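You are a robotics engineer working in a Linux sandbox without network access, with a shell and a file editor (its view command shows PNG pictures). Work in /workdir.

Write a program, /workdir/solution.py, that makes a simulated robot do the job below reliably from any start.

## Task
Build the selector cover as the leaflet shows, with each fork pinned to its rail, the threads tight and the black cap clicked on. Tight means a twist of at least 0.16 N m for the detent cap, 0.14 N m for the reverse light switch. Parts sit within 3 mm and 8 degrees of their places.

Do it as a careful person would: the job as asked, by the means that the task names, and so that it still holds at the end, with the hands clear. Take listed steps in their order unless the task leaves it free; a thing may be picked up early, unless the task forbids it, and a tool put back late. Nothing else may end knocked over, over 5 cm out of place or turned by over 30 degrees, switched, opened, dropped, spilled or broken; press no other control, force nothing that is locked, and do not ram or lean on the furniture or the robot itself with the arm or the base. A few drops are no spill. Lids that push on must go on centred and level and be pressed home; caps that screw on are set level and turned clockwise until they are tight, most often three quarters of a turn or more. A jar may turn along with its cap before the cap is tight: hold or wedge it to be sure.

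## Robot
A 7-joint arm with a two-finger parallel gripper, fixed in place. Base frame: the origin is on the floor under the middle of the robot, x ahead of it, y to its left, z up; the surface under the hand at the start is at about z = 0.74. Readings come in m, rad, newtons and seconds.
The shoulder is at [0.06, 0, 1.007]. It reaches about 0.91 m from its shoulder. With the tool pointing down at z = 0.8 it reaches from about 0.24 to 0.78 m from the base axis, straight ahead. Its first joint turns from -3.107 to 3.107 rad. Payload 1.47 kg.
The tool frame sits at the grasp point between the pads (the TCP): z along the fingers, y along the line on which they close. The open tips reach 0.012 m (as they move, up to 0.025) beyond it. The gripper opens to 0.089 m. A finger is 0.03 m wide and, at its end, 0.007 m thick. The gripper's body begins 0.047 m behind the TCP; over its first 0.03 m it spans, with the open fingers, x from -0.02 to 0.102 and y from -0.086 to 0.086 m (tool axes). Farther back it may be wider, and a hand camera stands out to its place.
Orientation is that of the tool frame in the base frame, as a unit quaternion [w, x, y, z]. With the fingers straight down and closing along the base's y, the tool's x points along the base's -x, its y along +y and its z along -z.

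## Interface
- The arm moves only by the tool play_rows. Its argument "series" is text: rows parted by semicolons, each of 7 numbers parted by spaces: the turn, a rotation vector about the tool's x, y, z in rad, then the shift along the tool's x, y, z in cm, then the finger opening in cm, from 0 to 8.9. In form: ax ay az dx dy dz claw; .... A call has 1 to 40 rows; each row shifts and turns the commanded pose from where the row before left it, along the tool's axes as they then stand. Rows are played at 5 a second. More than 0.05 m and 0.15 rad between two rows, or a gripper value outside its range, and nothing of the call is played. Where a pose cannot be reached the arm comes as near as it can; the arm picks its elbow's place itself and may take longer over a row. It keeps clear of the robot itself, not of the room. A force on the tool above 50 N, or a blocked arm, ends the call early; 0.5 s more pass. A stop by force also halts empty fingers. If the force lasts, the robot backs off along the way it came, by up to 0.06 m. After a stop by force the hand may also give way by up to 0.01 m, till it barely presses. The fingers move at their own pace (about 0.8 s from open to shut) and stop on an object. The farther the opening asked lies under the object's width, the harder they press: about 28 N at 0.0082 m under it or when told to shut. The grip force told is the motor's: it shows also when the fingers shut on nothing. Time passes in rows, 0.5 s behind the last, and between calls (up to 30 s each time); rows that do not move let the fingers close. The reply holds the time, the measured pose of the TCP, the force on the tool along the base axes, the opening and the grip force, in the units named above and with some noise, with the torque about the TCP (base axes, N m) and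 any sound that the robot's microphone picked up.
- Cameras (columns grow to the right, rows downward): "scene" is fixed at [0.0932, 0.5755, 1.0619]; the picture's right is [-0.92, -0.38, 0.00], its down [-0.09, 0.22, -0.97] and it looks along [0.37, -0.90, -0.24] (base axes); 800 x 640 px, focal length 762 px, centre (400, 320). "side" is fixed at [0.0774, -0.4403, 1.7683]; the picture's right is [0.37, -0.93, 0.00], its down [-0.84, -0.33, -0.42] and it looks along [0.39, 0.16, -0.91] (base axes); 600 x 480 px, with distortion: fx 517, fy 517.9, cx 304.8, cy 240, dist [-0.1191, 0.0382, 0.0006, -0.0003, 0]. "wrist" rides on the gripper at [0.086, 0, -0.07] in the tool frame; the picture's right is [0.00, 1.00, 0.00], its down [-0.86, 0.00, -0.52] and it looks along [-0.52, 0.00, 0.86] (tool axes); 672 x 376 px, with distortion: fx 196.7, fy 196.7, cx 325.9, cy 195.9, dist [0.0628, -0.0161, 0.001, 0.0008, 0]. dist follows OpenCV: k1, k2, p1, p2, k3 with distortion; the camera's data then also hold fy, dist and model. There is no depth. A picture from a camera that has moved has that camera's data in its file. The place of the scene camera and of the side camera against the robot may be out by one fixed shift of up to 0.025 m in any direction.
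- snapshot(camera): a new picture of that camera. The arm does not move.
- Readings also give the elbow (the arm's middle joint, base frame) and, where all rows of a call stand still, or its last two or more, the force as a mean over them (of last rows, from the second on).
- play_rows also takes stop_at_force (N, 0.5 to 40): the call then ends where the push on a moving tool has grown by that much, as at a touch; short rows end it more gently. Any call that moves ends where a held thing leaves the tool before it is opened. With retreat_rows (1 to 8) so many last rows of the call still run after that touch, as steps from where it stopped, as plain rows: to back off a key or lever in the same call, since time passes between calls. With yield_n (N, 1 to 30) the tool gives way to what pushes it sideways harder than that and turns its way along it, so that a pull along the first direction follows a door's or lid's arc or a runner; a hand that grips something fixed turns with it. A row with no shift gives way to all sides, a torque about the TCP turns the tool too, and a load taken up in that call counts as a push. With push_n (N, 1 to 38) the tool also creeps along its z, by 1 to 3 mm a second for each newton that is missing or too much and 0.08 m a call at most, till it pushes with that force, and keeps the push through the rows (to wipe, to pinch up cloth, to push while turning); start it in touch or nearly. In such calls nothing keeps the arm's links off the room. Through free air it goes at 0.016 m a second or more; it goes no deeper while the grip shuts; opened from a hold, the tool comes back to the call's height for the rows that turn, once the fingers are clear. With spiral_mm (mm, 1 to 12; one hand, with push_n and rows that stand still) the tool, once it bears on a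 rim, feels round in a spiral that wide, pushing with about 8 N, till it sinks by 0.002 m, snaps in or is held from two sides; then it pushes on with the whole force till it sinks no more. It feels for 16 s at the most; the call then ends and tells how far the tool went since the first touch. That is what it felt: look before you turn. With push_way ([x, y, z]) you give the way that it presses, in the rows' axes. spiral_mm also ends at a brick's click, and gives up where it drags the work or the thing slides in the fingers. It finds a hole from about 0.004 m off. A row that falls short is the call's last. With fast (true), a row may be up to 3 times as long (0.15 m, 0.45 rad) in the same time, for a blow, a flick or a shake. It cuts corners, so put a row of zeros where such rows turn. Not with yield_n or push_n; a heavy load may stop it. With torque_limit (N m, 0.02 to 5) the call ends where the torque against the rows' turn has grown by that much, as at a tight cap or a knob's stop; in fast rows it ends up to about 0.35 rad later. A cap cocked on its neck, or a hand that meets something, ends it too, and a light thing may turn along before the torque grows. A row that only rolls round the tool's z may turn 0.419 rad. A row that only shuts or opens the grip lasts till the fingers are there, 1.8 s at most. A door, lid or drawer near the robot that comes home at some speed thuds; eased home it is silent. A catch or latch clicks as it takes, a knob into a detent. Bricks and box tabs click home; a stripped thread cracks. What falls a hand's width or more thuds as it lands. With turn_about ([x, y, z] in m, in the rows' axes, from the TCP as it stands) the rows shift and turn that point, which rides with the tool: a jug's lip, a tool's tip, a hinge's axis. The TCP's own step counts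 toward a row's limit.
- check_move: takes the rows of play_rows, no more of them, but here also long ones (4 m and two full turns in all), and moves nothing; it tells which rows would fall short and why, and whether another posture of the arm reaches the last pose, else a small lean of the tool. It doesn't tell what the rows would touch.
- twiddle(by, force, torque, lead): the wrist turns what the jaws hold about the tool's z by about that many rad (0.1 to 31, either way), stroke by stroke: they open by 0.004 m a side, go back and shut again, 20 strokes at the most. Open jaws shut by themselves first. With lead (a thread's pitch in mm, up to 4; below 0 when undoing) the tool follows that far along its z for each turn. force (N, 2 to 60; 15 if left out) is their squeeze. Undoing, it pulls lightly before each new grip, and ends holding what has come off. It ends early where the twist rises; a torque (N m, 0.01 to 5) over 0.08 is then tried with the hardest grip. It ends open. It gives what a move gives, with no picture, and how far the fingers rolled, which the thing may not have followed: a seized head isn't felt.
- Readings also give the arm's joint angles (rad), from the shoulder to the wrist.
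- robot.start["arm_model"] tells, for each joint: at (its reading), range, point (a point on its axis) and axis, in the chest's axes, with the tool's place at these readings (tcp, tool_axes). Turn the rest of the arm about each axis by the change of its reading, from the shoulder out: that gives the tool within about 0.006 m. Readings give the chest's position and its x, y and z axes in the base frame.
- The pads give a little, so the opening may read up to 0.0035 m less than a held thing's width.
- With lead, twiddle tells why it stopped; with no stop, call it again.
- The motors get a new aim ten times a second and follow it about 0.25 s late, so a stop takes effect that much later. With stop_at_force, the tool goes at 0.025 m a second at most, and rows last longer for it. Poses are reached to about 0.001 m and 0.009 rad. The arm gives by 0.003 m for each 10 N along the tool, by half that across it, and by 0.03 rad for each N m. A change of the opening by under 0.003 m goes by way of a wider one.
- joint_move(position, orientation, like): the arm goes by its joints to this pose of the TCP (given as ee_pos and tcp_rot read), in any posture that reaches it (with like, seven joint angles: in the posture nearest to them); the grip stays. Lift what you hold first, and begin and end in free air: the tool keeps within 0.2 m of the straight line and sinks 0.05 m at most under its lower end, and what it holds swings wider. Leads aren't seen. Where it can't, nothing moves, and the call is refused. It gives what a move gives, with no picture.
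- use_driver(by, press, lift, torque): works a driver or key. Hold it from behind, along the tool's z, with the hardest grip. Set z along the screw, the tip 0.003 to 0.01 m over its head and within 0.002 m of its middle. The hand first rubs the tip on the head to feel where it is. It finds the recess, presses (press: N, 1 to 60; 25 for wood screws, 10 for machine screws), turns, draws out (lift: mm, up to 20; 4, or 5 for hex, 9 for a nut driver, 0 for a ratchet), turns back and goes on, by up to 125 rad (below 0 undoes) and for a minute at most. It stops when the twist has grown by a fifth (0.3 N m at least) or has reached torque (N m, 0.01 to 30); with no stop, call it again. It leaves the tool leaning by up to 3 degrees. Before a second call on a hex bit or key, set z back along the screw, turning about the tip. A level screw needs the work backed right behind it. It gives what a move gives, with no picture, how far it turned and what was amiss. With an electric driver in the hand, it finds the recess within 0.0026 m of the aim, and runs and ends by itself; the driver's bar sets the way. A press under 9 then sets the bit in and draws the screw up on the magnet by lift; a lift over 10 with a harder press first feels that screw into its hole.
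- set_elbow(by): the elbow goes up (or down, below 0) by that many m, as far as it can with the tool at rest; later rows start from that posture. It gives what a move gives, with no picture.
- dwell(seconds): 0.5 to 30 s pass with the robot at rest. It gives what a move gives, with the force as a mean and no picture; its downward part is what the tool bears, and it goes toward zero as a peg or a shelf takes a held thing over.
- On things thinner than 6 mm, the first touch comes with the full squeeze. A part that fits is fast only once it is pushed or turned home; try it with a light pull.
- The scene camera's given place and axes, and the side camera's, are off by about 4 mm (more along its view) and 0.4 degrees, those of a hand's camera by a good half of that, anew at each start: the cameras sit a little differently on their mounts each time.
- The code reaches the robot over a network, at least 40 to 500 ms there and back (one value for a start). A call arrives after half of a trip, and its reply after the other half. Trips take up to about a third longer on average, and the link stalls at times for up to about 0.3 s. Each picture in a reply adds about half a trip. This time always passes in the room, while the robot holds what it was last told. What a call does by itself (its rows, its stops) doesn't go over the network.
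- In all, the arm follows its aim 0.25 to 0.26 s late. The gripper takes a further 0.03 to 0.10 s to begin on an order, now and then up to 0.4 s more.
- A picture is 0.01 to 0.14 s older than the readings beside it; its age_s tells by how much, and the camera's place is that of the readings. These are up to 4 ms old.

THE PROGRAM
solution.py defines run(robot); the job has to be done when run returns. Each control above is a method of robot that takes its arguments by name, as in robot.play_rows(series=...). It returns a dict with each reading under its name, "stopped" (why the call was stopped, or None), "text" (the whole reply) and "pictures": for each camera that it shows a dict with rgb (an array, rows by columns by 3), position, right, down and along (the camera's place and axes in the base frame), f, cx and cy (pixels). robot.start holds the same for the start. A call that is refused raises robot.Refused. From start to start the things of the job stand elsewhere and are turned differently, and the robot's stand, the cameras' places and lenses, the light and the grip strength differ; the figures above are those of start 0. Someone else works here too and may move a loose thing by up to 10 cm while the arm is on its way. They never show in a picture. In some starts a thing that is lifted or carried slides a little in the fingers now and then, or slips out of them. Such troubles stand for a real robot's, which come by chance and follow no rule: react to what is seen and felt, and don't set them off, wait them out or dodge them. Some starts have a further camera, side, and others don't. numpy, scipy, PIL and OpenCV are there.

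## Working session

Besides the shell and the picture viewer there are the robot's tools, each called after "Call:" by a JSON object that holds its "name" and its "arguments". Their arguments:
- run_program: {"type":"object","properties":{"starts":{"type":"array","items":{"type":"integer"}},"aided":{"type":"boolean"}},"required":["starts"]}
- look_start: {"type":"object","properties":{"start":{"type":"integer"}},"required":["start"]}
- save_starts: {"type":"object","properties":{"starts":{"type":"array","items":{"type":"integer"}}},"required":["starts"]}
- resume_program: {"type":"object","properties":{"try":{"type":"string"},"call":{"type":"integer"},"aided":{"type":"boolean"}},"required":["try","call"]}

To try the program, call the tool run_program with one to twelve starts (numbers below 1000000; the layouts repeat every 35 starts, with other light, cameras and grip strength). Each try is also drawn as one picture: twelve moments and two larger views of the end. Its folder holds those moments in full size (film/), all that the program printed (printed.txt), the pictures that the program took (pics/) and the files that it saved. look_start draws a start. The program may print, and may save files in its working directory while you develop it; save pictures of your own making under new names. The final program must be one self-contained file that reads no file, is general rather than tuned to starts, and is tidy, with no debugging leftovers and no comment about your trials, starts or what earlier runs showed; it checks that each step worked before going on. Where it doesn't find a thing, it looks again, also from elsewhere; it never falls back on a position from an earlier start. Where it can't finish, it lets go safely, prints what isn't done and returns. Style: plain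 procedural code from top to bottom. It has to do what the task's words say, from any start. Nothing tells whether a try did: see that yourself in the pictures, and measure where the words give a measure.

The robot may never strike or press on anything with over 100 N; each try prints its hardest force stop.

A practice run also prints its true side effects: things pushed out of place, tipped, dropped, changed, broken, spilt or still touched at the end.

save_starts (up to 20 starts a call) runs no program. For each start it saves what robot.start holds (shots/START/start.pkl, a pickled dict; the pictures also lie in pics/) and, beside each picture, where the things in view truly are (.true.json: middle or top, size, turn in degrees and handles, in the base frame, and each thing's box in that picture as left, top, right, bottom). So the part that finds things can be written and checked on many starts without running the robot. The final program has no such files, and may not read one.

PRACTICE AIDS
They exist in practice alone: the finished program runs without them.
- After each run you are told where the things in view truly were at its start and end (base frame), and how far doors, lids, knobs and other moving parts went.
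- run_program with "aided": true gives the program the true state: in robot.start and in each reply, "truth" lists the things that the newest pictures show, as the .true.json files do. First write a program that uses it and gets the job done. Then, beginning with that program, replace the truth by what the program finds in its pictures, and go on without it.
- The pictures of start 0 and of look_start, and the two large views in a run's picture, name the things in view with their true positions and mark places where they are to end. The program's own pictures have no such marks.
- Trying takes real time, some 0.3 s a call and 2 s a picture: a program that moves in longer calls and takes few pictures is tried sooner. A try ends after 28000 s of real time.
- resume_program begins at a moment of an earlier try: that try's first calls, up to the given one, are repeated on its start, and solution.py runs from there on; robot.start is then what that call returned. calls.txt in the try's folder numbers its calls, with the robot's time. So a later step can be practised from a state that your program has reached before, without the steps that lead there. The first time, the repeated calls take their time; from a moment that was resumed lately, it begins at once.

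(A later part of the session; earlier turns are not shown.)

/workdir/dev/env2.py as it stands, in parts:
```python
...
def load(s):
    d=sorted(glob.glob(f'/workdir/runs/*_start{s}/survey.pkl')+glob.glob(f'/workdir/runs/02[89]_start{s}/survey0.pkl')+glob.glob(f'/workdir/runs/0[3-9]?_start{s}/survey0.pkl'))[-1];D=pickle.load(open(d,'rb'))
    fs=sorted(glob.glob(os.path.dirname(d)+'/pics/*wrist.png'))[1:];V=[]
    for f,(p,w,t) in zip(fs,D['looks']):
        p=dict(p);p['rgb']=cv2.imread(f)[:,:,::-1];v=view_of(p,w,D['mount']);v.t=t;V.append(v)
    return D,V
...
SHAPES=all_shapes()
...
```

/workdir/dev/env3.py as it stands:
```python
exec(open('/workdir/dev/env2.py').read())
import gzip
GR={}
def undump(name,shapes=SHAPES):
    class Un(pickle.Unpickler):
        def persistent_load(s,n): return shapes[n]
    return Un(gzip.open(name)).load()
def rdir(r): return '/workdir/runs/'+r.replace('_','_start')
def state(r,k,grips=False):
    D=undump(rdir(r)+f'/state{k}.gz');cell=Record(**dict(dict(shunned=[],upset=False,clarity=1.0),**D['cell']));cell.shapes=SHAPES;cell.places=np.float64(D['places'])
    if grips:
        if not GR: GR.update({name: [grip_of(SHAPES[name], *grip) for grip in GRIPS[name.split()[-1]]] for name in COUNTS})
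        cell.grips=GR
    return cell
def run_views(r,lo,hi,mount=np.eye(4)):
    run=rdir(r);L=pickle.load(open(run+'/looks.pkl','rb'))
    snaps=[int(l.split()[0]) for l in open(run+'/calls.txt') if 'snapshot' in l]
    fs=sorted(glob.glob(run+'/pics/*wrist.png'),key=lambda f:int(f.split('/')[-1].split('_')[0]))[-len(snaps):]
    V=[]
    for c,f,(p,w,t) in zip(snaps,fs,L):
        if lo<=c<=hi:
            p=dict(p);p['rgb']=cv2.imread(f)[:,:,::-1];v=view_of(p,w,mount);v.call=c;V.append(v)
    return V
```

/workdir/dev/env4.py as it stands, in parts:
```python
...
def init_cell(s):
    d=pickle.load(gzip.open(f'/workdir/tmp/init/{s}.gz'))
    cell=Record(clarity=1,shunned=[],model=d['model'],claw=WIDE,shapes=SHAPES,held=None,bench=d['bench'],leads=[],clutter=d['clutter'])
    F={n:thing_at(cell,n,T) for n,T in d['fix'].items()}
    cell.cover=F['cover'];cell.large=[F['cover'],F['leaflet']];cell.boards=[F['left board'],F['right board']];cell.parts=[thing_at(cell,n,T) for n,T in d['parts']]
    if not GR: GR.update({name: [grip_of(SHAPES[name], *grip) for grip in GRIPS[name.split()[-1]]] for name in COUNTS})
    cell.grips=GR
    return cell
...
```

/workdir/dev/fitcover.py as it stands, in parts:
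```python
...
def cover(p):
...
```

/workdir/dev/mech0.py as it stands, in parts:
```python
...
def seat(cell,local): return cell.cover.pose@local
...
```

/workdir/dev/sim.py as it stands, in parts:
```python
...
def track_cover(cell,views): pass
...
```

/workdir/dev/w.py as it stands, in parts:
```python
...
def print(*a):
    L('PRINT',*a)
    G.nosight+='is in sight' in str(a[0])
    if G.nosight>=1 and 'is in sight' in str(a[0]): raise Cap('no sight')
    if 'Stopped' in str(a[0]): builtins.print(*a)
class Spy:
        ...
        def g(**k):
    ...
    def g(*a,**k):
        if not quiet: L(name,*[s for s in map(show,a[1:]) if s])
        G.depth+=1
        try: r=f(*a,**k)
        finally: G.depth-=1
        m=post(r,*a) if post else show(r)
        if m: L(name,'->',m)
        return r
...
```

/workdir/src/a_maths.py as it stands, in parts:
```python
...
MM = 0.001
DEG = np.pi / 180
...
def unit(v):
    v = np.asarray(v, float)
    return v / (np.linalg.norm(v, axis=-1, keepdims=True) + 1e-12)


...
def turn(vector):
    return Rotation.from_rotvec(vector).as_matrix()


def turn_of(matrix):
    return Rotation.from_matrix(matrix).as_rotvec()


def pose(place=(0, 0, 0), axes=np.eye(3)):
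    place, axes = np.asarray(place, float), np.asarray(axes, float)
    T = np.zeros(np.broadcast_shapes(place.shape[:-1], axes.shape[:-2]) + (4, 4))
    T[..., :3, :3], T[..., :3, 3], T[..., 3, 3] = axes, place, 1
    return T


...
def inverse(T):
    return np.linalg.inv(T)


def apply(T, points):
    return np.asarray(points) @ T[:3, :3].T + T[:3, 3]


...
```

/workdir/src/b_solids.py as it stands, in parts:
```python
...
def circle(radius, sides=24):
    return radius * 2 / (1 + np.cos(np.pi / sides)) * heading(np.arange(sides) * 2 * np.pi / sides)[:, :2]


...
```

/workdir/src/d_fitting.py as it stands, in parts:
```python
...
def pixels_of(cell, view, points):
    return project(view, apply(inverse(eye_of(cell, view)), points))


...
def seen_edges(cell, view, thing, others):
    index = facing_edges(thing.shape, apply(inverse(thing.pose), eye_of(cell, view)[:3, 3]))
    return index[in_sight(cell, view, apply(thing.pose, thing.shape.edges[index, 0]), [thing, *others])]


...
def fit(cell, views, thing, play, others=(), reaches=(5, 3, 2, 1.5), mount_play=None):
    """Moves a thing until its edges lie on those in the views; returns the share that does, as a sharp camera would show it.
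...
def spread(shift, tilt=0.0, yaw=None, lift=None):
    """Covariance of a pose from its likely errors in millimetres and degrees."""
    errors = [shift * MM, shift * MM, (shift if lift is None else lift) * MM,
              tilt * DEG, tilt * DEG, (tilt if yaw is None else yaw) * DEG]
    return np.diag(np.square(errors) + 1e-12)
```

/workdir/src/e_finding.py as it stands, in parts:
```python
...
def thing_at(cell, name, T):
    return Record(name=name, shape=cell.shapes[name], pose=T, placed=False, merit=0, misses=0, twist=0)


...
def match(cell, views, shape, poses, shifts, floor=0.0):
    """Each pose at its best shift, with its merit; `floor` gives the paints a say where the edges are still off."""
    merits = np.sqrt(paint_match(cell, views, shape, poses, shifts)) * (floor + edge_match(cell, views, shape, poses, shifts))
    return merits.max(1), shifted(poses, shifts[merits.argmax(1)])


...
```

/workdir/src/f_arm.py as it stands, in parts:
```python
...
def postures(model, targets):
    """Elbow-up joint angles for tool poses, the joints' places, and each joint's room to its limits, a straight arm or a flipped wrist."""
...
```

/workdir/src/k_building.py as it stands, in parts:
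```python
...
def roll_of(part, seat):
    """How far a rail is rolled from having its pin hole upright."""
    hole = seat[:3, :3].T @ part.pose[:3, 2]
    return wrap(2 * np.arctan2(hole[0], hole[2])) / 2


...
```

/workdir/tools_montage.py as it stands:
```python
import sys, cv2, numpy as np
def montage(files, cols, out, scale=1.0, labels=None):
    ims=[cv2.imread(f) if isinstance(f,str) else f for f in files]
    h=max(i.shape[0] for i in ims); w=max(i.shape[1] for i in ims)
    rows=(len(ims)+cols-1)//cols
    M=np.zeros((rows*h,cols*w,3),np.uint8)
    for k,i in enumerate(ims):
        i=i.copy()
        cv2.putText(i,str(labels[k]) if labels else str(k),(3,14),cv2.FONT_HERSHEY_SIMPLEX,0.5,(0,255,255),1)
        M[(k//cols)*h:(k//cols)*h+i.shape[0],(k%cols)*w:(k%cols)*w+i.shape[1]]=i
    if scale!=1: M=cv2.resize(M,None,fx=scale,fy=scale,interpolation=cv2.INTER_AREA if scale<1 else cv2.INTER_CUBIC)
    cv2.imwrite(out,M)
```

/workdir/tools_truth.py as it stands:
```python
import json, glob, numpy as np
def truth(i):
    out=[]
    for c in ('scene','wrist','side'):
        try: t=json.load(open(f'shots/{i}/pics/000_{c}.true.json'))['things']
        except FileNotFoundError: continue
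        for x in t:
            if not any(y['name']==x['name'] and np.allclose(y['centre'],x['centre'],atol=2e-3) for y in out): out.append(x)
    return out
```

View /workdir/tmp/a.png

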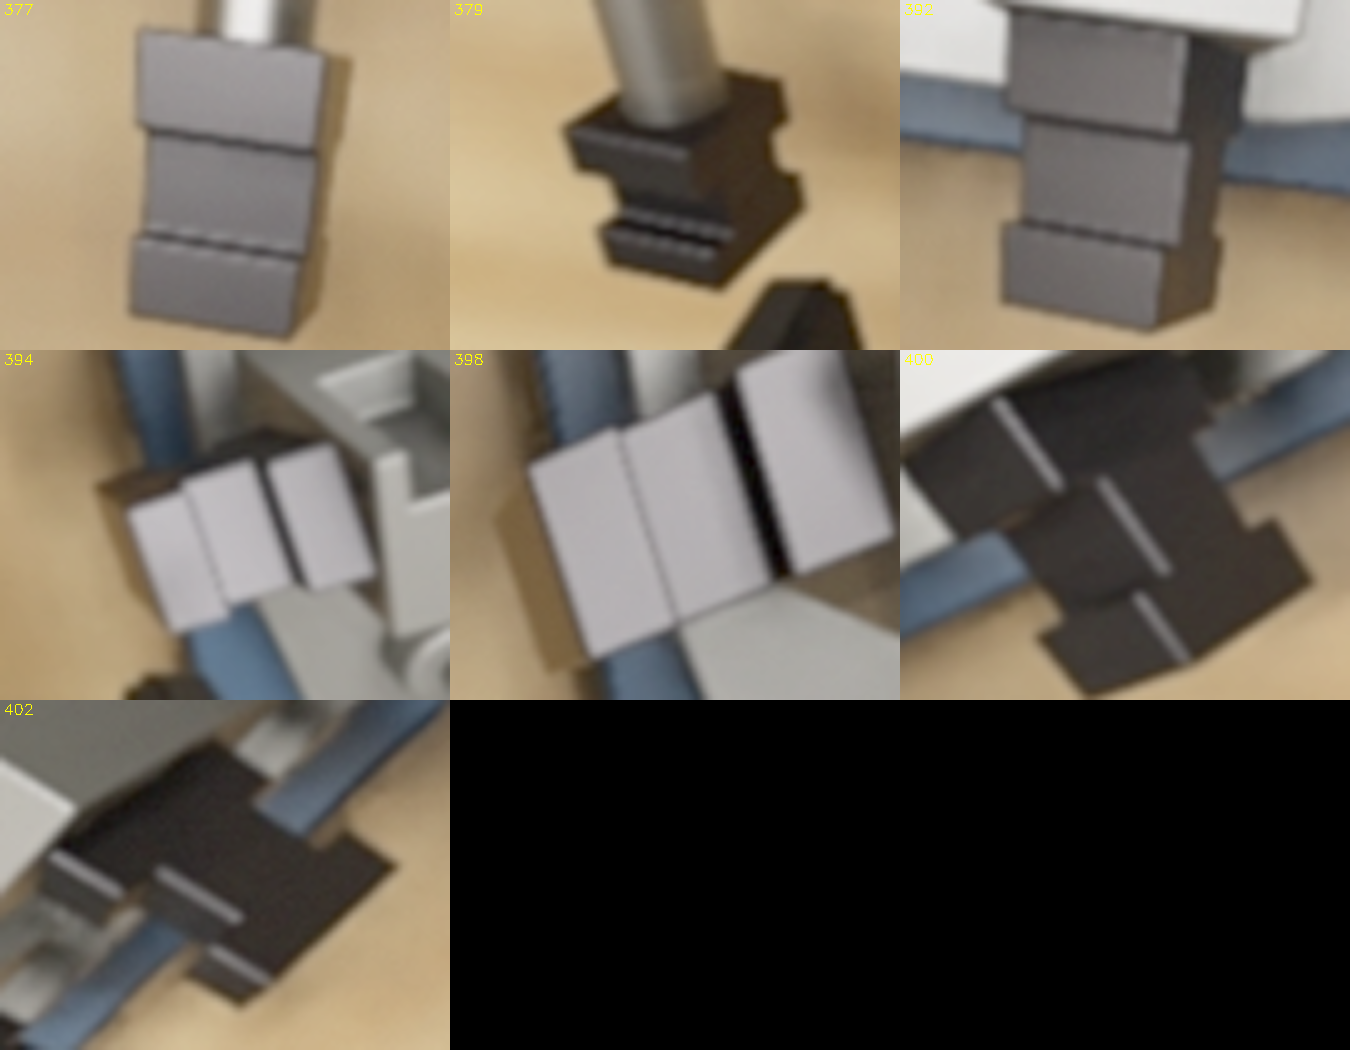

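```bash
cd /workdir && cat dev/env.py | head -40; cat > tmp/q.py <<'E'
exec(open('/workdir/dev/env3.py').read())
sys.path.insert(0,'/workdir')
from tools_montage import montage
np.set_printoptions(precision=2,suppress=True,linewidth=200)
c=state('037_115',4);seat=c.cover.pose@pose(np.array([34,-62,40])*MM)
V=run_views('037_115',375,402,c.mount);ims=[];lab=[]
others=c.large+[p for p in c.parts if not(p.name=='rail' and np.linalg.norm(p.pose[:3,3]-seat[:3,3])<0.01)]
for roll in (0,90):
  for v in V[:6]:
    out=0.0576*(v.call<385);g=thing_at(c,'rail',seat@pose(-out*Y-0.002*Z*(out>0),turn(roll*DEG*Y)));s=fit(c,[v],g,spread(1.5,3),others,reaches=(3,2,1.5,1.5))
    pt=apply(seat,(-0.012-out)*Y);u,w=pixels_of(c,v,pt[None])[0]
    im=cv2.getRectSubPix(np.ascontiguousarray(v.rgb[:,:,::-1]),(66,66),(float(u),float(w)));im=cv2.resize(np.uint8(255*(im/255.)**0.6),None,fx=4,fy=4,interpolation=cv2.INTER_CUBIC)
    for p in pixels_of(c,v,apply(g.pose,g.shape.edges[seen_edges(c,v,g,others),0])): cv2.circle(im,tuple(int(x) for x in (p-[u,w]+33)*4),1,(0,255,0),-1)
    ims.append(im);lab.append('%d r%d %.2f'%(v.call,roll,s));print(v.call,roll,'%.2f'%s,unit(apply(inverse(seat),v.stated[:3,3])+(0.012+out)*Y),turn_of((inverse(seat)@g.pose)[:3,:3])/DEG)
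montage(ims,6,'/workdir/tmp/a.png',labels=lab)
E
python tmp/q.py
```

```text
import sys,glob,json,pickle,time,os
sys.path.insert(0,'/workdir');sys.path.insert(0,'/workdir/dev')
for _f in sorted(glob.glob('/workdir/src/*.py')): exec(compile(open(_f).read(),_f,'exec'))
np.set_printoptions(precision=4,suppress=True,linewidth=200)
from tools_montage import montage
from tools_truth import truth
import cam as _cam
def pkview(path,opening=0.0887):
    r=pickle.load(open(path,'rb')); return view_of(list(r['pictures'].values())[0],opening)
def fview(path,opening=0.0887): return view_of(_cam.load(path),opening)
def survey(s):
    d=pickle.load(open(f'/workdir/runs/008_start{s}/survey.pkl','rb'))
    fs=sorted(glob.glob(f'/workdir/runs/008_start{s}/pics/*wrist.png'))[1:]
    out=[]
    for f,(tag,p,_,_,claw) in zip(fs,d['views']):
        p=dict(p);p['rgb']=cv2.imread(f)[:,:,::-1];v=view_of(p,0.0887);v.tag=tag;out.append(v)
    return out
def overlay(cell,view,things,scale=3,pad=15,others=(),box_=None,col=(0,0,255),draw=True):
    px=np.vstack([pixels_of(cell,view,apply(t.pose,t.shape.corners)) for t in things])
    h,w=view.rgb.shape[:2]
    x0,y0=np.clip(px.min(0)-pad,0,[w-2,h-2]).astype(int);x1,y1=np.clip(px.max(0)+pad,[x0+2,y0+2],[w,h]).astype(int)
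    if box_: x0,y0,x1,y1=box_
    im=cv2.resize(np.ascontiguousarray(view.rgb[y0:y1,x0:x1,::-1]),None,fx=scale,fy=scale,interpolation=cv2.INTER_CUBIC)
    for t in things if draw else []:
        idx=seen_edges(cell,view,t,[o for o in list(things)+list(others) if o is not t])
        if not len(idx): continue
        p=pixels_of(cell,view,apply(t.pose,t.shape.edges[idx,0]))
        for u in ((p-[x0,y0]+0.5)*scale-0.5).round().astype(int):
            if 0<=u[0]<im.shape[1] and 0<=u[1]<im.shape[0]: im[u[1]:u[1]+1+(scale>3),u[0]:u[0]+1+(scale>3)]=col
    return im
def flat(x,y,yaw,z=0.74): return pose([x,y,z],turn(yaw*Z))
def mounts(): return pickle.load(open('/workdir/tmp/mounts.pkl','rb'))
377 0 0.65 [0.01 0.07 1.  ] [-0.08 -0.75  0.55]
379 0 0.47 [0.44 0.56 0.7 ] [ 0.98 -0.75  0.5 ]
392 0 0.51 [0.01 0.07 1.  ] [-1.07 -0.12  0.06]
394 0 0.46 [-0.63 -0.22  0.75] [ 0.01 -0.33  0.02]
398 0 0.31 [-0.31 -0.31  0.9 ] [-0.28 -1.06  0.51]
400 0 0.56 [0.49 0.02 0.87] [ 0.42 -0.01  0.23]
377 90 0.74 [0.01 0.07 1.  ] [ 0.41 88.46 -0.03]
379 90 0.49 [0.44 0.56 0.7 ] [-0.44 89.16  0.96]
392 90 0.59 [0.01 0.07 1.  ] [-0.56 89.95 -0.95]
394 90 0.51 [-0.63 -0.22  0.75] [ 0.03 89.72  0.23]
398 90 0.33 [-0.31 -0.31  0.9 ] [ 0.22 89.57  0.19]
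400 90 0.46 [0.49 0.02 0.87] [ 0.94 90.17  0.1 ]
```

View /workdir/tmp/a.png

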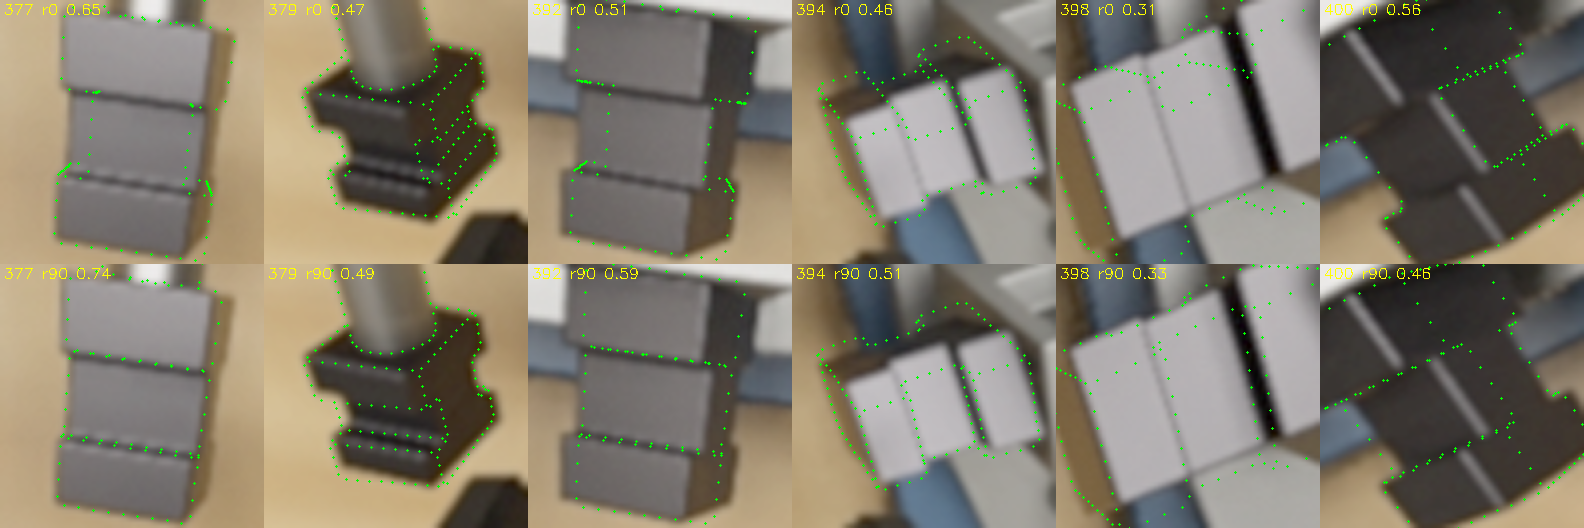

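```bash
cd /workdir && sed -n '/^345 /,/^386 /p' runs/037_start115/log.txt | cut -c1-200; cat > tmp/q.py <<'E'
exec(open('/workdir/dev/env3.py').read())
import re
np.set_printoptions(precision=2,suppress=True,linewidth=200)
for r in sys.argv[1:]:
  log=open(rdir(r)+'/log.txt').read().splitlines();step=None
  for l in log:
    if '=== STEP' in l: step=int(l.split()[5])
    m=re.match(r'(\d+) .*inspect -> \[(.*)\] r\[(.*)\]',l)
    if m and step in(2,3):
        call=int(m[1]);t,rv=(np.array(m[k].split(),float) for k in(2,3))
        if not os.path.exists(rdir(r)+'/state%d.gz'%(step+1)): continue
        c=state(r,step+1);seat=c.cover.pose@pose(np.array([-34 if step==2 else 34,-62,40])*MM)
        others=c.large+[p for p in c.parts if not(p.name=='rail' and np.linalg.norm(p.pose[:3,3]-seat[:3,3])<0.01)]
        V=run_views(r,call-8,call,c.mount)[-2:];c.held=None;track_cover(c,V);seat=c.cover.pose@pose(np.array([-34 if step==2 else 34,-62,40])*MM)
        T=seat@pose(t*MM,turn(rv*DEG));p=thing_at(c,'rail',T);r0=roll_of(p,seat);res=[];t0=time.time()
        for a in range(0,180,15):
            g=thing_at(c,'rail',T@pose(0*Y,turn((a*DEG-r0)*Y)));s=fit(c,V,g,spread(1.5,5),others,reaches=(3,2,1.5,1.5));res.append((s,roll_of(g,seat)/DEG))
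        print(r,call,'out %.0f had %.0f best %.0f'%(-t[1],r0/DEG,max(res)[1]),np.int32(100*np.array(res)[:,0]),'%.1f'%(time.time()-t0))
E
python tmp/q.py 037_115 037_165 037_79 037_138 037_70
```

```text
345 533 67  inspect -> [  0.08 -57.67  -3.07] r[ 2.07 90.24  1.39]
345 533 67  home_rail step:rail <rail [332. 352. 777.] tilt 90 m0.58> [373. 393. 780.] tilt 0
353 550 67  home_rail -> False
367 564 68   cover moved [-0.16  0.51  0.  ] r[-0.   -0.    0.09]
367 564 68  inspect -> [ -1.27 -58.24  -1.52] r[ 1.39 45.34 -1.17]
367 564 68  home_rail step:rail <rail [331. 353. 778.] tilt 45 m0.58> [373. 393. 780.] tilt 0
374 578 69  home_rail -> False
380 584 69   cover moved [ 0.11 -0.76  0.  ] r[ 0.  -0.  -0.1]
380 584 69  inspect -> [  1.03 -57.6   -1.96] r[ 2.03 -0.88  0.79]
380 584 69  home_rail step:rail <rail [332. 351. 778.] tilt 2 m0.58> [372. 393. 780.] tilt 0
380 584 69   poke <rail [332. 351. 778.] tilt 2 m0.58> [315.18 333.53 773.16] [707.32 706.89   0.  ] 0.0576 7
386 594 69     STOP stopped in row 6: the force on the tool changed by as much a F [0.4, 0.1, -0.1] left 64.1
037_115 221 out 65 had -86 best -89 [57 56 50 50 52 60 70 66 53 52 52 53] 0.2
037_115 233 out 65 had -43 best -44 [47 49 61 59 57 46 47 48 63 69 60 48] 0.2
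037_115 245 out 65 had 2 best 2 [76 70 48 44 46 54 54 52 50 45 45 66] 0.2
037_115 260 out -0 had 4 best -2 [72 66 41 35 40 55 56 54 46 32 43 55] 0.2
037_115 345 out 58 had -90 best 88 [61 58 49 46 48 71 73 66 47 45 49 55] 0.2
037_115 367 out 58 had 45 best -61 [42 47 51 53 44 42 43 54 67 62 44 41] 0.2
037_115 380 out 58 had -1 best 77 [57 51 46 47 55 71 64 51 51 47 50 55] 0.2
037_115 395 out -0 had 89 best 69 [44 45 48 49 82 83 53 50 48 48 53 53] 0.2
037_115 401 out -0 had -1 best 69 [43 34 30 39 68 73 40 34 33 35 54 47] 0.2
037_165 210 out 44 had -80 best -81 [57 56 51 46 47 53 78 79 51 49 47 51] 0.2
037_165 226 out 44 had -47 best -44 [43 43 57 59 55 44 41 44 56 71 63 45] 0.2
037_165 240 out 42 had -17 best -17 [55 47 44 45 53 52 46 43 40 45 69 74] 0.2
037_165 253 out 43 had 0 best 0 [77 73 43 41 47 51 56 49 44 41 45 54] 0.2
037_165 268 out 0 had 0 best 0 [75 68 38 34 46 47 55 48 39 35 40 54] 0.2
037_165 337 out 43 had 3 best 3 [79 75 47 44 45 52 58 54 46 43 46 53] 0.2
037_165 349 out -0 had 1 best 1 [76 67 39 39 49 53 56 49 44 41 44 55] 0.2
037_79 222 out 44 had -88 best -88 [61 56 48 47 51 65 77 74 51 50 54 55] 0.2
037_79 236 out 44 had -42 best -42 [47 51 61 59 56 47 48 47 57 69 60 48] 0.2
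037_79 253 out 43 had 2 best 3 [77 70 44 42 48 51 55 54 46 43 45 55] 0.2
037_79 266 out -0 had 2 best 2 [79 61 43 39 49 54 58 55 45 40 46 61] 0.2
037_79 306 out 45 had -0 best -1 [71 59 44 41 45 52 52 48 44 43 45 62] 0.2
037_79 322 out 38 had -1 best -1 [68 62 43 41 46 50 53 49 42 41 42 57] 0.2
037_79 337 out -0 had -2 best -2 [71 53 40 36 42 48 54 50 42 35 38 61] 0.2
037_138 216 out 57 had -0 best 1 [73 74 50 52 51 50 53 50 50 50 48 65] 0.2
037_138 230 out 0 had 0 best 0 [66 59 38 36 35 40 44 46 37 37 37 45] 0.2
037_138 304 out 46 had -0 best -0 [71 71 49 49 50 49 53 47 47 49 47 63] 0.2
037_138 320 out -0 had -1 best -2 [68 38 36 35 35 46 43 42 35 35 37 44] 0.2
037_70 221 out 47 had -1 best -0 [78 69 53 51 53 51 55 55 55 51 54 77] 0.2
037_70 236 out -0 had -2 best -2 [75 57 45 41 44 52 57 51 47 39 44 66] 0.2
037_70 384 out 45 had 0 best -0 [75 68 47 50 48 50 53 51 49 48 50 64] 0.2
037_70 400 out -0 had -1 best -1 [72 67 44 40 43 51 54 53 44 38 42 54] 0.2
```

```bash
cd /workdir && cat > tmp/q.py <<'E'
exec(open('/workdir/dev/env3.py').read())
np.set_printoptions(precision=1,suppress=True,linewidth=200)
n=0;ev={}
for f in sorted(glob.glob('/workdir/runs/03[0167]_*/held.pkl')+glob.glob('/workdir/runs/02[6789]_*/held.pkl')):
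    for h in pickle.load(open(f,'rb')):
        t=h['truth']
        if not t: continue
        n+=1;m=SHAPES[h['name']].middle;true=apply(inverse(h['tool']),np.array(t['centre']))
        d0,d1=((true-apply(h[k],m))*1000 for k in('before','after'))
        t0,t1=(np.arccos(np.clip((h['tool']@h[k])[2,2],-1,1))/DEG for k in('before','after'))
        ev.setdefault(h['name'],[]).append(h['hyp'][0][0])
        if np.linalg.norm(d0)>2.2 or np.linalg.norm(d1)>2.2 or (h['name'] not in('rail','interlock') and abs(t['tilt']-t0)>6):
            print(f[14:27],h['call'],h['name'],'d0',d0,'d1',d1,'tilt %d was %.0f now %.0f'%(t['tilt'],t0,t1),'g',-h['tool'][2,:3],'ev %.0f'%h['hyp'][0][0],'alt %.0f %s'%max(h['hyp'][1:]))
print(n)
for k,v in ev.items(): print(k,len(v),np.percentile(v,[2,10,50,90]))
E
python tmp/q.py; cat dev/hv.py
```

```text
027_start10/h 834 spring d0 [ 0.5  0.3 -0.2] d1 [0.8 0.3 0.2] tilt 11 was 0 now 0 g [-0.3 -0.   1. ] ev 4 alt 13 (1, -15)
027_start13/h 804 spring d0 [-0.5  0.2 -1.5] d1 [-0.5  0.2 -1.6] tilt 26 was 0 now 0 g [-0.5 -0.   0.9] ev 17 alt 21 (1, -7)
027_start14/h 670 plunger d0 [6.1 0.2 4. ] d1 [5.7 0.2 3.4] tilt 176 was 0 now 16 g [ 0.9 -0.   0.5] ev -14 alt 1 (1, -15)
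027_start14/h 677 plunger d0 [ 5.7 -1.   3.6] d1 [ 5.5 -1.   3.4] tilt 161 was 0 now 0 g [ 0.7 -0.   0.7] ev -4 alt -1 (1, -7)
027_start14/h 745 plunger d0 [ 2.9 -0.2 -2.5] d1 [ 2.9 -0.2 -2.6] tilt 88 was 90 now 90 g [-0.7 -0.   0.7] ev 16 alt 28 (1, -7)
027_start14/h 806 spring d0 [ 0.7 -0.1 -1.8] d1 [ 0.5 -0.1 -3.1] tilt 2 was 0 now 31 g [0. 0. 1.] ev 2 alt 22 (1, -37)
027_start14/h 813 spring d0 [-0.4 -0.1 -2.8] d1 [-0.3 -0.1 -2.8] tilt 33 was 0 now 0 g [-0.5 -0.   0.9] ev 21 alt 23 (2.5,)
027_start14/h 841 spring d0 [ 1.   0.1 -0.4] d1 [ 1.1  0.1 -0.3] tilt 178 was 0 now 0 g [ 0.7 -0.   0.7] ev 1 alt 8 (1, -7)
027_start15/h 169 small fork d0 [ 0.6 -0.1  2.3] d1 [ 0.7 -0.2  0.1] tilt 3 was 0 now 2 g [-0.9 -0.   0.5] ev 41 alt 69 (1, -7)
027_start15/h 417 pin d0 [-0.3  0.4 -0.4] d1 [ 4.6  0.4 -0.3] tilt 2 was 0 now 22 g [-0. -0.  1.] ev -5 alt 12 (1, -25)
027_start15/h 424 pin d0 [ 4.1 -0.5 -0.3] d1 [ 4.1 -0.5 -0.2] tilt 23 was 0 now 0 g [-0.4  0.   0.9] ev 8 alt 12 (1, 15)
027_start16/h 256 rail d0 [ 0.1 -0.  -0.4] d1 [ 0.  -0.2 -2.2] tilt 1 was 1 now 3 g [-0. -0.  1.] ev 56 alt 73 (1, -7)
027_start16/h 299 rail d0 [-0.5  0.3 -2.7] d1 [-0.1  0.2 -2.5] tilt 4 was 1 now 2 g [-0. -0.  1.] ev 14 alt 42 (2.5,)
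027_start16/h 385 pin d0 [ 0.2  0.1 -0.4] d1 [ 3.6  0.1 -0.7] tilt 1 was 0 now 16 g [0. 0. 1.] ev -1 alt 14 (1, -15)
027_start16/h 392 pin d0 [ 2.9  0.3 -1. ] d1 [ 3.   0.3 -0.9] tilt 16 was 0 now 0 g [-0.3  0.   1. ] ev 14 alt 15 (1, 15)
027_start16/h 431 pin d0 [ 3.7 -0.2 -3.4] d1 [ 0.7 -0.3 -0.2] tilt 25 was 0 now 14 g [0.5 0.  0.9] ev 8 alt 31 (1, 15)
027_start16/h 439 pin d0 [-0.1 -0.4 -0.7] d1 [-0.2 -0.4 -0.7] tilt 11 was 0 now 0 g [0.7 0.  0.7] ev 31 alt 34 (1, 7)
027_start16/h 558 pin d0 [ 1.5 -0.2 -1.7] d1 [ 1.5 -0.2 -1.7] tilt 7 was 0 now 0 g [ 0. -0.  1.] ev 3 alt 17 (1, -15)
027_start16/h 702 spring d0 [ 0.4  0.2 -1.4] d1 [ 0.3  0.1 -1.5] tilt 20 was 0 now 0 g [-0.3  0.   0.9] ev 12 alt 17 (1, 15)
027_start16/h 873 cap d0 [-0.7  0.3  0.6] d1 [ 1.2  0.3 -2.1] tilt 88 was 90 now 92 g [-0.7 -0.   0.7] ev 35 alt 54 (5,)
027_start4/he 124 small fork d0 [-0.5  0.2  2.2] d1 [-0.5  0.3  1.9] tilt 0 was 0 now 0 g [-0.5  0.   0.9] ev 89 alt 96 (2.5,)
027_start4/he 511 spring d0 [ 0.7  0.  -3.6] d1 [ 0.6  0.  -3.6] tilt 32 was 0 now 0 g [-0.5 -0.   0.9] ev 20 alt 23 (1, 15)
027_start9/he 275 rail d0 [-0.3  0.5  3.2] d1 [-0.4  0.3 -5.6] tilt 3 was 4 now 4 g [-0. -0.  1.] ev -17 alt 82 (8,)
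030_start53/h 760 switch d0 [ 0.4 -0.1  4.1] d1 [-0.2 -0.1  0.7] tilt 1 was 0 now 0 g [0.3 0.  1. ] ev -36 alt 47 (2.5,)
030_start54/h 333 pin d0 [ 0.6  0.3 -1.4] d1 [ 0.7  0.3 -1.4] tilt 97 was 90 now 90 g [-0. -0.  1.] ev 17 alt 36 (1, -7)
030_start54/h 541 cap d0 [ 0.4  0.4 -0.1] d1 [ 2.5  0.3 -1.9] tilt 1 was 0 now 1 g [-0.9  0.   0.5] ev 47 alt 94 (2.5,)
030_start55/h 939 breather d0 [ 0.1  0.7 -2.2] d1 [ 0.2  0.7 -2.1] tilt 0 was 0 now 0 g [-0.  0.  1.] ev -19 alt 13 (1, -25)
030_start57/h 182 rail d0 [0.1 0.3 3.1] d1 [ 1.2  0.2 -1.2] tilt 4 was 0 now 4 g [-0.3 -0.   1. ] ev 63 alt 131 (1, 7)
030_start57/h 572 cap d0 [ 0.1 -0.1  2.6] d1 [ 1.1 -0.2 -0.7] tilt 0 was 0 now 0 g [-0. -0.  1.] ev 21 alt 108 (1, -7)
030_start59/h 133 small fork d0 [1.6 0.2 2.2] d1 [0.6 0.2 0.1] tilt 5 was 0 now 5 g [ 0. -0.  1.] ev -68 alt 113 (5,)
030_start61/h 1009 breather d0 [-0.5  0.3 -1.1] d1 [-0.5  0.3 -1.1] tilt 28 was 0 now 0 g [-0.5  0.   0.9] ev 34 alt 34 (2.5,)
030_start61/h 1043 breather d0 [ 0.9 -0.3 -1.7] d1 [ 0.9 -0.3 -1.7] tilt 25 was 0 now 0 g [-0.4 -0.   0.9] ev 33 alt 33 (2.5,)
030_start61/h 1071 breather d0 [ 0.5  0.3 -3. ] d1 [ 1.3  0.3 -2.7] tilt 2 was 0 now 24 g [-0. -0.  1.] ev -10 alt 32 (1, -25)
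030_start61/h 1076 breather d0 [ 1.2  0.2 -2.6] d1 [ 1.   0.2 -2.8] tilt 27 was 0 now 0 g [-0.4 -0.   0.9] ev 29 alt 30 (2.5,)
031_start63/h 817 switch d0 [-1.4  0.5  4.3] d1 [-0.   0.4 -1. ] tilt 0 was 0 now 0 g [-0.3 -0.   1. ] ev -58 alt 49 (5,)
031_start67/h 115 big fork d0 [-1.1 -0.1  8.5] d1 [-0.8 -0.1  0.9] tilt 0 was 0 now 0 g [-0. -0.  1.] ev -74 alt 195 (8,)
031_start68/h 607 rail d0 [-1.1  0.7  1.9] d1 [-0.8  0.7  2. ] tilt 1 was 180 now 180 g [-0.7 -0.   0.7] ev 110 alt 115 (2.5,)
031_start68/h 655 rail d0 [-2.  -0.1  4.2] d1 [ 2.7 -0.  -4.5] tilt 8 was 179 now 168 g [-0.7  0.   0.7] ev 41 alt 111 (1, 15)
031_start68/h 667 rail d0 [ 1.6 -0.  -4.4] d1 [ 2.3  0.  -4.2] tilt 3 was 179 now 179 g [-0.6 -0.   0.8] ev 137 alt 145 (5,)
031_start94/h 511 spring d0 [ 0.2  0.2 -0.6] d1 [ 0.3  0.2 -0.4] tilt 0 was 180 now 180 g [ 0.3 -0.   1. ] ev -6 alt 19 (1, -50)
037_start137/ 333 pin d0 [-0.7 -0.2 -0.9] d1 [-0.8 -0.2 -1. ] tilt 98 was 90 now 90 g [-0.3  0.   1. ] ev -6 alt 2 (1, 50)
037_start138/ 202 rail d0 [-1.3  0.3  1.8] d1 [ 0.1  0.3 -0.9] tilt 0 was 179 now 179 g [ 0. -0.  1.] ev 62 alt 111 (2.5,)
037_start138/ 405 pin d0 [-2.7  0.  -7.9] d1 [-2.6  0.  -7.7] tilt 30 was 1 now 1 g [ 0.5 -0.   0.9] ev 2 alt 4 (1, -7)
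037_start139/ 562 spring d0 [ 0.6  0.1 -0.1] d1 [0.8 0.1 0.1] tilt 0 was 180 now 180 g [0.5 0.  0.9] ev -11 alt 10 (8,)
037_start165/ 774 cap d0 [-1.4 -0.1  5.9] d1 [-2.1 -0.   5.4] tilt 0 was 0 now 0 g [-0.3  0.   1. ] ev 31 alt 63 (5,)
037_start165/ 809 cap d0 [-2.2 -0.7 10.1] d1 [ 0.6 -0.6 -0.8] tilt 1 was 0 now 1 g [-0.3 -0.   1. ] ev -53 alt 75 (8,)
037_start70/h 628 spring d0 [ 0.6  0.2 -1.5] d1 [ 0.5  0.2 -1.5] tilt 176 was 0 now 0 g [0.7 0.  0.7] ev 6 alt 8 (1, -7)
037_start75/h 317 pin d0 [ 0.5 -0.5 -1.3] d1 [ 0.8 -0.5 -1.1] tilt 8 was 0 now 0 g [ 0.5 -0.   0.9] ev 21 alt 17 (1, -7)
037_start75/h 341 pin d0 [ 1.8 -0.3 -2. ] d1 [ 2.  -0.3 -1.8] tilt 11 was 0 now 0 g [ 0.5 -0.   0.9] ev 8 alt 29 (1, 7)
037_start75/h 365 pin d0 [ 2.  -0.4 -1.3] d1 [ 2.2 -0.4 -1.1] tilt 15 was 0 now 0 g [ 0.5 -0.   0.9] ev 13 alt 8 (1, 7)
037_start75/h 405 pin d0 [ 4.4 -0.2 -4.5] d1 [ 4.3 -0.2 -4.7] tilt 31 was 0 now 0 g [0.5 0.  0.9] ev 15 alt 16 (1, -7)
037_start75/h 640 cap d0 [ 0.6 -0.   1.3] d1 [ 2.5  0.  -0.9] tilt 1 was 0 now 2 g [-0.9 -0.   0.5] ev 37 alt 72 (2.5,)
037_start77/h 1066 breather d0 [ 6.8 -0.4  7.2] d1 [ 6.9 -0.4  7.2] tilt 3 was 0 now 0 g [-0.  0.  1.] ev -37 alt -3 (1, -70)
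037_start77/h 1075 breather d0 [ 5.5 -0.7  6.8] d1 [ 5.8 -0.7  7.1] tilt 3 was 0 now 0 g [-0.  0.  1.] ev -24 alt -8 (1, -70)
037_start79/h 140 small fork d0 [0.  0.1 5.7] d1 [ 1.8  0.1 -1.1] tilt 1 was 0 now 1 g [-0.5 -0.   0.9] ev -18 alt 150 (8,)
037_start79/h 551 spring d0 [ 0.3 -0.1 -1.9] d1 [ 0.4 -0.1 -1.8] tilt 0 was 180 now 180 g [0. 0. 1.] ev -3 alt 21 (1, -25)
037_start79/h 579 cap d0 [0.1 0.  0.2] d1 [ 1.5 -0.  -1.8] tilt 3 was 0 now 4 g [-0.9 -0.   0.5] ev 45 alt 98 (1, -7)
682
small fork 57 [-10.5  83.8 118.1 157. ]
big fork 69 [ 60.3  74.2 186.  216.2]
pin 139 [-3.8  4.7 18.  36.9]
rail 105 [  9.   56.4 111.1 139.6]
plunger 82 [-5.8 -0.3 18.5 31.5]
interlock 38 [21.5 33.7 52.4 71.9]
spring 67 [-9.5 -4.3  1.9 11.4]
cap 67 [17.1 31.1 65.8 89.3]
switch 26 [-47.    6.   45.5 107.4]
breather 32 [-29.1 -15.7  19.2  34.3]
exec(open('/workdir/dev/env4.py').read())
ims=[];lab=[]
for a in sys.argv[1:]:
    r,call=a.split(':');cell=state(r,0)
    for h in [h for h in pickle.load(open(rdir(r)+'/held.pkl','rb')) if h['call']==int(call)]:
        V=run_views(r,h['call']-3,h['call'],cell.mount)
        for v in V[-2:]:
            v=Record(**vars(v)|{'stated':CAMERA})
            for k in ('before','after'):
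                t=thing_at(cell,h['name'],h[k]);px=pixels_of(cell,v,middle_of(t));w=60 if h['name'] not in('rail','big fork','small fork') else 90;x,y=np.clip(px-w,0,[672-2*w,376-2*w]).astype(int)
                ims.append(overlay(cell,v,[t],180//w,box_=(x,y,x+2*w,y+2*w)));lab.append(a+k)
montage(ims,4,'/workdir/tmp/a.png',labels=lab)
```

```bash
cd /workdir && python dev/hv.py 037_138:405 037_75:405 037_77:1066; sed -n '/^392 /,/^429 /p' runs/037_start138/log.txt | cut -c1-200; sed -n 396,406p runs/037_start138/calls.txt | tr '\n' ';'; sed -n '/^310 /,/^440 /p' runs/037_start75/log.txt | grep -v "STOP\|cover moved" | cut -c1-170
```

```text
392 595 72  locate -> <pin [294. 501. 753.] tilt 85 m0.64>
392 595 75  next_move -> <plan c5.0 lift 7.8 hold [ 5.65 -0.   46.96] r[-101.04 -117.56   27.07]>
392 595 75  pick_up <pin [294. 501. 753.] tilt 85 m0.64> <plan c5.0 lift 7.8 hold [ 5.65 -0.   46.96] r[-101.04 -117.56   27.07]>
397 607 75   STOP stopped in row 13: the force on the tool changed by as much  F [-0.5, -0.5, -0.2] left 1.3
398 608 75   shut_on -> w 12.5 f 19 F [1.1, -0.3, 0.2]
399 610 75  lower_in step:pin <plan c5.0 lift 7.8 hold [ 5.65 -0.   46.96] r[-101.04 -117.56   27.07]>
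405 620 75   held d [-0.2 -0.  -0.2] sw 0.0 ev 2 alt +2 (1, -7) TRUE [-2.6  0.  -7.7] tilt 30 vs 1
405 620 75   cover moved [-0.59 -0.34 -0.  ] r[ 0.   -0.   -0.02]
411 629 75   feel -> False tool [ 33.39 -41.2   80.8 ] F [-0.3  -0.87  2.2 ]
421 640 75   cover moved [ 0.76  0.52 -0.  ] r[-0.   -0.   -0.01]
429 648 79  PRINT pin: the pin is not in line with its seat
396 603.8 s snapshot;397 607.3 s play_rows;398 608.5 s play_rows;399 610.1 s play_rows;400 610.9 s play_rows;401 611.8 s joint_move;402 617.1 s play_rows;403 617.2 s snapshot;404 619.8 s play_rows;405 619.9 s snapshot;406 620.8 s play_rows;
```

View /workdir/tmp/a.png

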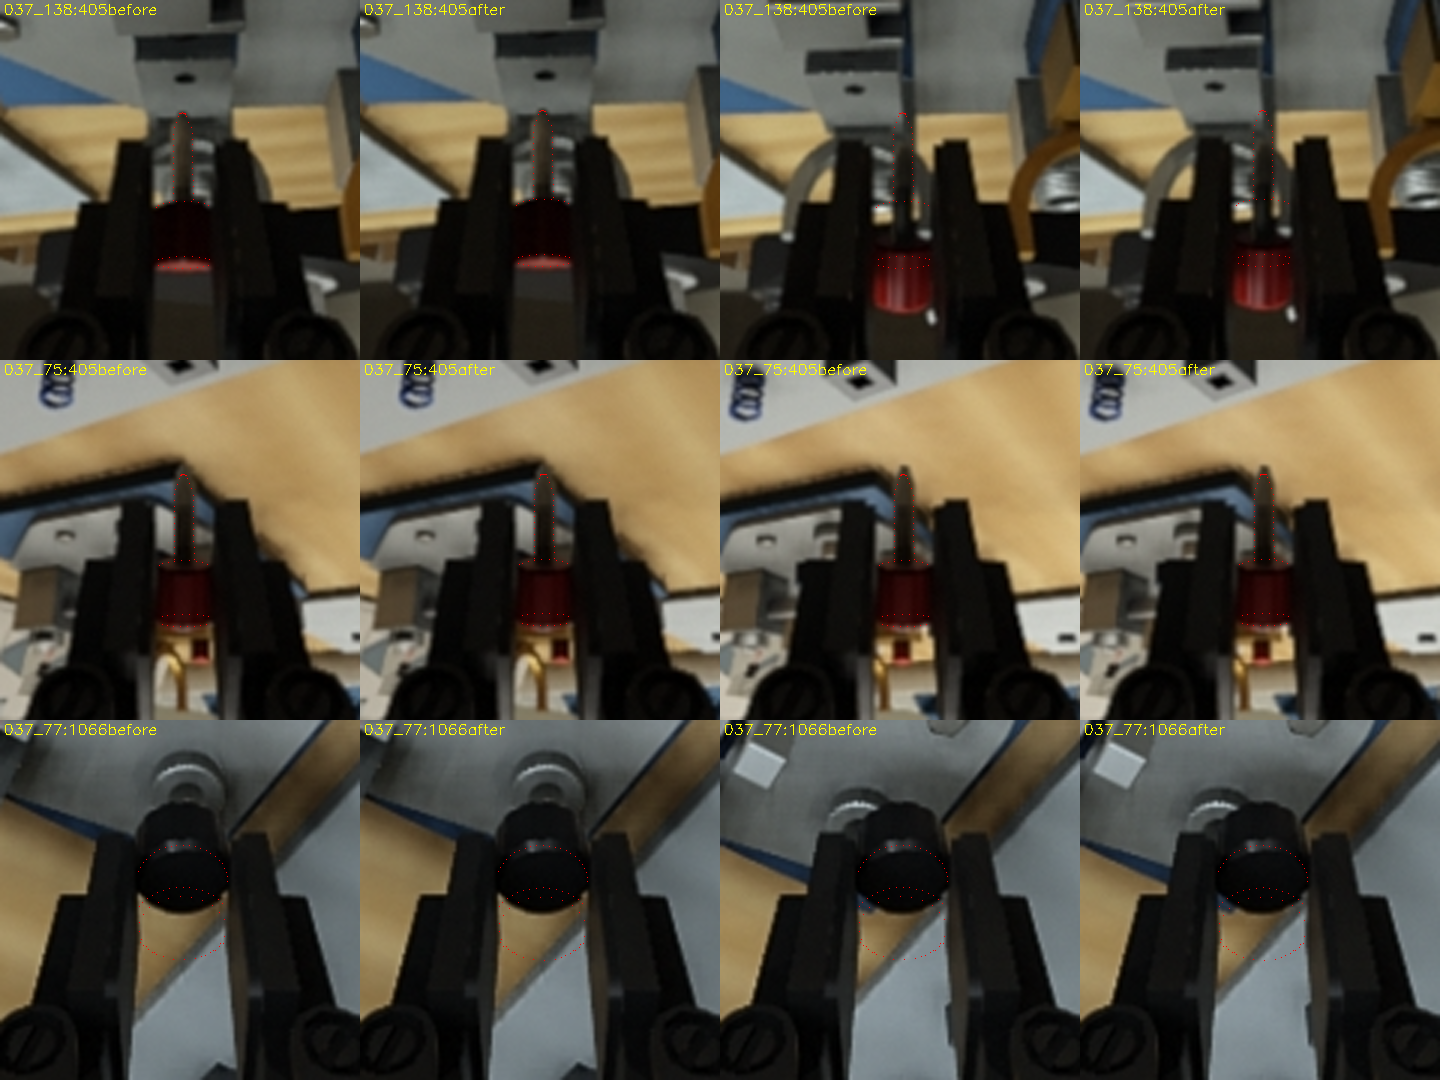

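```bash
cd /workdir && cat > tmp/q.py <<'E'
exec(open('/workdir/dev/env4.py').read())
np.set_printoptions(precision=2,suppress=True,linewidth=200)
model=init_cell(10).model;rows=[]
for f in sorted(glob.glob('/workdir/runs/03[017]_*/held.pkl')+glob.glob('/workdir/runs/02[6789]_*/held.pkl')):
    T={int(l.split()[0]):(float(l.split()[1]),l.split()[3]) for l in open(f.replace('held.pkl','calls.txt')) if l[0].isdigit()}
    for h in pickle.load(open(f,'rb')):
        k=h['call']
        if k not in T or T[k][1]!='snapshot' or T[k-2][1]!='snapshot': continue
        j=postures(model,h['tool'][None])[0][0];rows.append((T[k-1][0]-T[k-2][0],j[5],f[14:27],k,h['name'],j))
print(len(rows),np.percentile([r[0] for r in rows],[10,50,90,99]))
for r in sorted(rows,key=lambda r:-r[0])[:12]: print('%.1f q6 %.2f'%r[:2],*r[2:])
print()
for r in sorted(rows,key=lambda r:r[1])[:45]: print('%.1f q6 %.2f'%r[:2],*r[2:5],r[5][[2,4]])
E
python tmp/q.py; ls runs/037_start138/film; grep -c . runs/037_start138/calls.txt
```

```text
498 [0.9 1.1 1.4 2. ]
2.6 q6 1.95 037_start138/ 405 pin [0.63 1.19 0.02 0.52 0.06 1.95 0.15]
2.2 q6 0.85 030_start54/h 730 switch [0.58 0.43 0.   1.86 0.01 0.85 1.09]
2.1 q6 0.26 037_start137/ 304 pin [ 0.49  0.36  0.12  2.02  0.27  0.26 -0.46]
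2.0 q6 0.87 027_start11/h 98 big fork [-0.43  0.48 -0.    1.79 -0.    0.87  1.02]
2.0 q6 0.86 027_start16/h 558 pin [ 0.57  0.29 -0.    1.99 -0.    0.86 -0.04]
2.0 q6 1.19 027_start4/he 599 cap [ 0.67  0.76  0.    1.18  0.    1.19 -0.44]
2.0 q6 1.02 030_start55/h 298 pin [ 0.88  0.45  0.    1.67  0.    1.02 -0.09]
1.9 q6 1.17 037_start137/ 585 spring [ 0.32  0.97  0.15  0.96  0.43  1.17 -1.57]
1.9 q6 1.07 037_start78/h 731 cap [0.47 0.57 0.   1.5  0.   1.07 0.43]
1.8 q6 0.92 030_start55/h 253 rail [ 0.75  0.43 -0.    1.79 -0.    0.92 -0.08]
1.8 q6 0.82 031_start65/h 102 big fork [ 0.4   0.4  -0.    1.91 -0.01  0.82  1.11]
1.8 q6 0.23 031_start67/h 325 pin [ 0.51  0.36  0.1   2.03  0.2   0.23 -0.35]

1.0 q6 -0.36 027_start16/h 1051 cap [-1.2  -1.07]
1.1 q6 -0.32 037_start137/ 364 pin [-1.18 -1.21]
1.1 q6 0.02 027_start8/he 191 big fork [0.37 0.69]
1.0 q6 0.03 031_start67/h 387 pin [0.73 1.15]
1.1 q6 0.04 027_start13/h 575 pin [0.66 2.05]
1.1 q6 0.05 027_start13/h 185 big fork [0.25 0.4 ]
1.0 q6 0.05 027_start8/he 227 big fork [0.31 0.64]
1.0 q6 0.05 027_start13/h 158 big fork [0.25 0.39]
0.9 q6 0.06 037_start165/ 441 interlock [0.11 0.15]
1.1 q6 0.06 027_start8/he 256 big fork [0.27 0.56]
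1.0 q6 0.06 027_start13/h 116 big fork [0.24 0.39]
1.1 q6 0.08 027_start14/h 677 plunger [-0.62 -2.05]
0.8 q6 0.16 030_start61/h 1043 breather [-0.19 -0.47]
1.1 q6 0.23 037_start75/h 341 pin [-0.23 -0.44]
1.8 q6 0.23 031_start67/h 325 pin [0.1 0.2]
1.0 q6 0.23 037_start75/h 365 pin [-0.23 -0.45]
1.0 q6 0.24 037_start75/h 317 pin [-0.23 -0.44]
2.1 q6 0.26 037_start137/ 304 pin [0.12 0.27]
1.4 q6 0.28 030_start54/h 360 pin [0.27 0.7 ]
1.2 q6 0.30 030_start55/h 330 pin [-0.26 -1.99]
1.1 q6 0.32 037_start79/h 101 big fork [0.   0.23]
0.9 q6 0.34 037_start139/ 118 big fork [0.02 0.23]
1.1 q6 0.36 027_start9/he 94 big fork [0.02 0.24]
1.0 q6 0.38 031_start65/h 944 breather [-0.01 -1.16]
1.5 q6 0.40 026_start0/he 124 small fork [0.18 0.75]
1.1 q6 0.41 027_start13/h 271 small fork [0.06 0.31]
0.8 q6 0.42 030_start57/h 182 rail [-0.01 -0.19]
1.0 q6 0.46 037_start139/ 961 switch [0.02 0.42]
1.2 q6 0.47 037_start139/ 204 rail [0.01 0.21]
1.0 q6 0.48 027_start16/h 333 rail [0.03 0.15]
1.0 q6 0.50 031_start66/h 104 big fork [0.01 0.02]
1.0 q6 0.51 037_start70/h 97 big fork [0.07 0.24]
1.0 q6 0.52 027_start16/h 497 pin [-0.12 -0.9 ]
1.1 q6 0.52 037_start77/h 525 spring [0.34 1.2 ]
0.9 q6 0.54 031_start94/h 511 spring [-0.    0.37]
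1.0 q6 0.55 037_start70/h 136 small fork [0.07 0.25]
0.8 q6 0.56 037_start138/ 290 rail [-0.01 -0.05]
1.4 q6 0.56 030_start54/h 258 rail [0.04 0.14]
1.0 q6 0.57 031_start66/h 1002 breather [-0.08 -0.25]
0.8 q6 0.57 030_start57/h 543 spring [-0.03  0.38]
0.8 q6 0.58 037_start71/h 720 switch [0.04 0.41]
1.0 q6 0.58 031_start63/h 145 small fork [0.04 0.44]
1.0 q6 0.59 037_start70/h 565 plunger [0.2  0.56]
1.2 q6 0.60 027_start4/he 511 spring [0.13 0.88]
1.0 q6 0.62 037_start70/h 628 spring [0.3  1.08]
00_0s.png
01_26s.png
02_65s.png
03_88s.png
04_112s.png
05_190s.png
06_243s.png
07_343s.png
08_428s.png
09_533s.png
10_737s.png
11_794s.png
555
```

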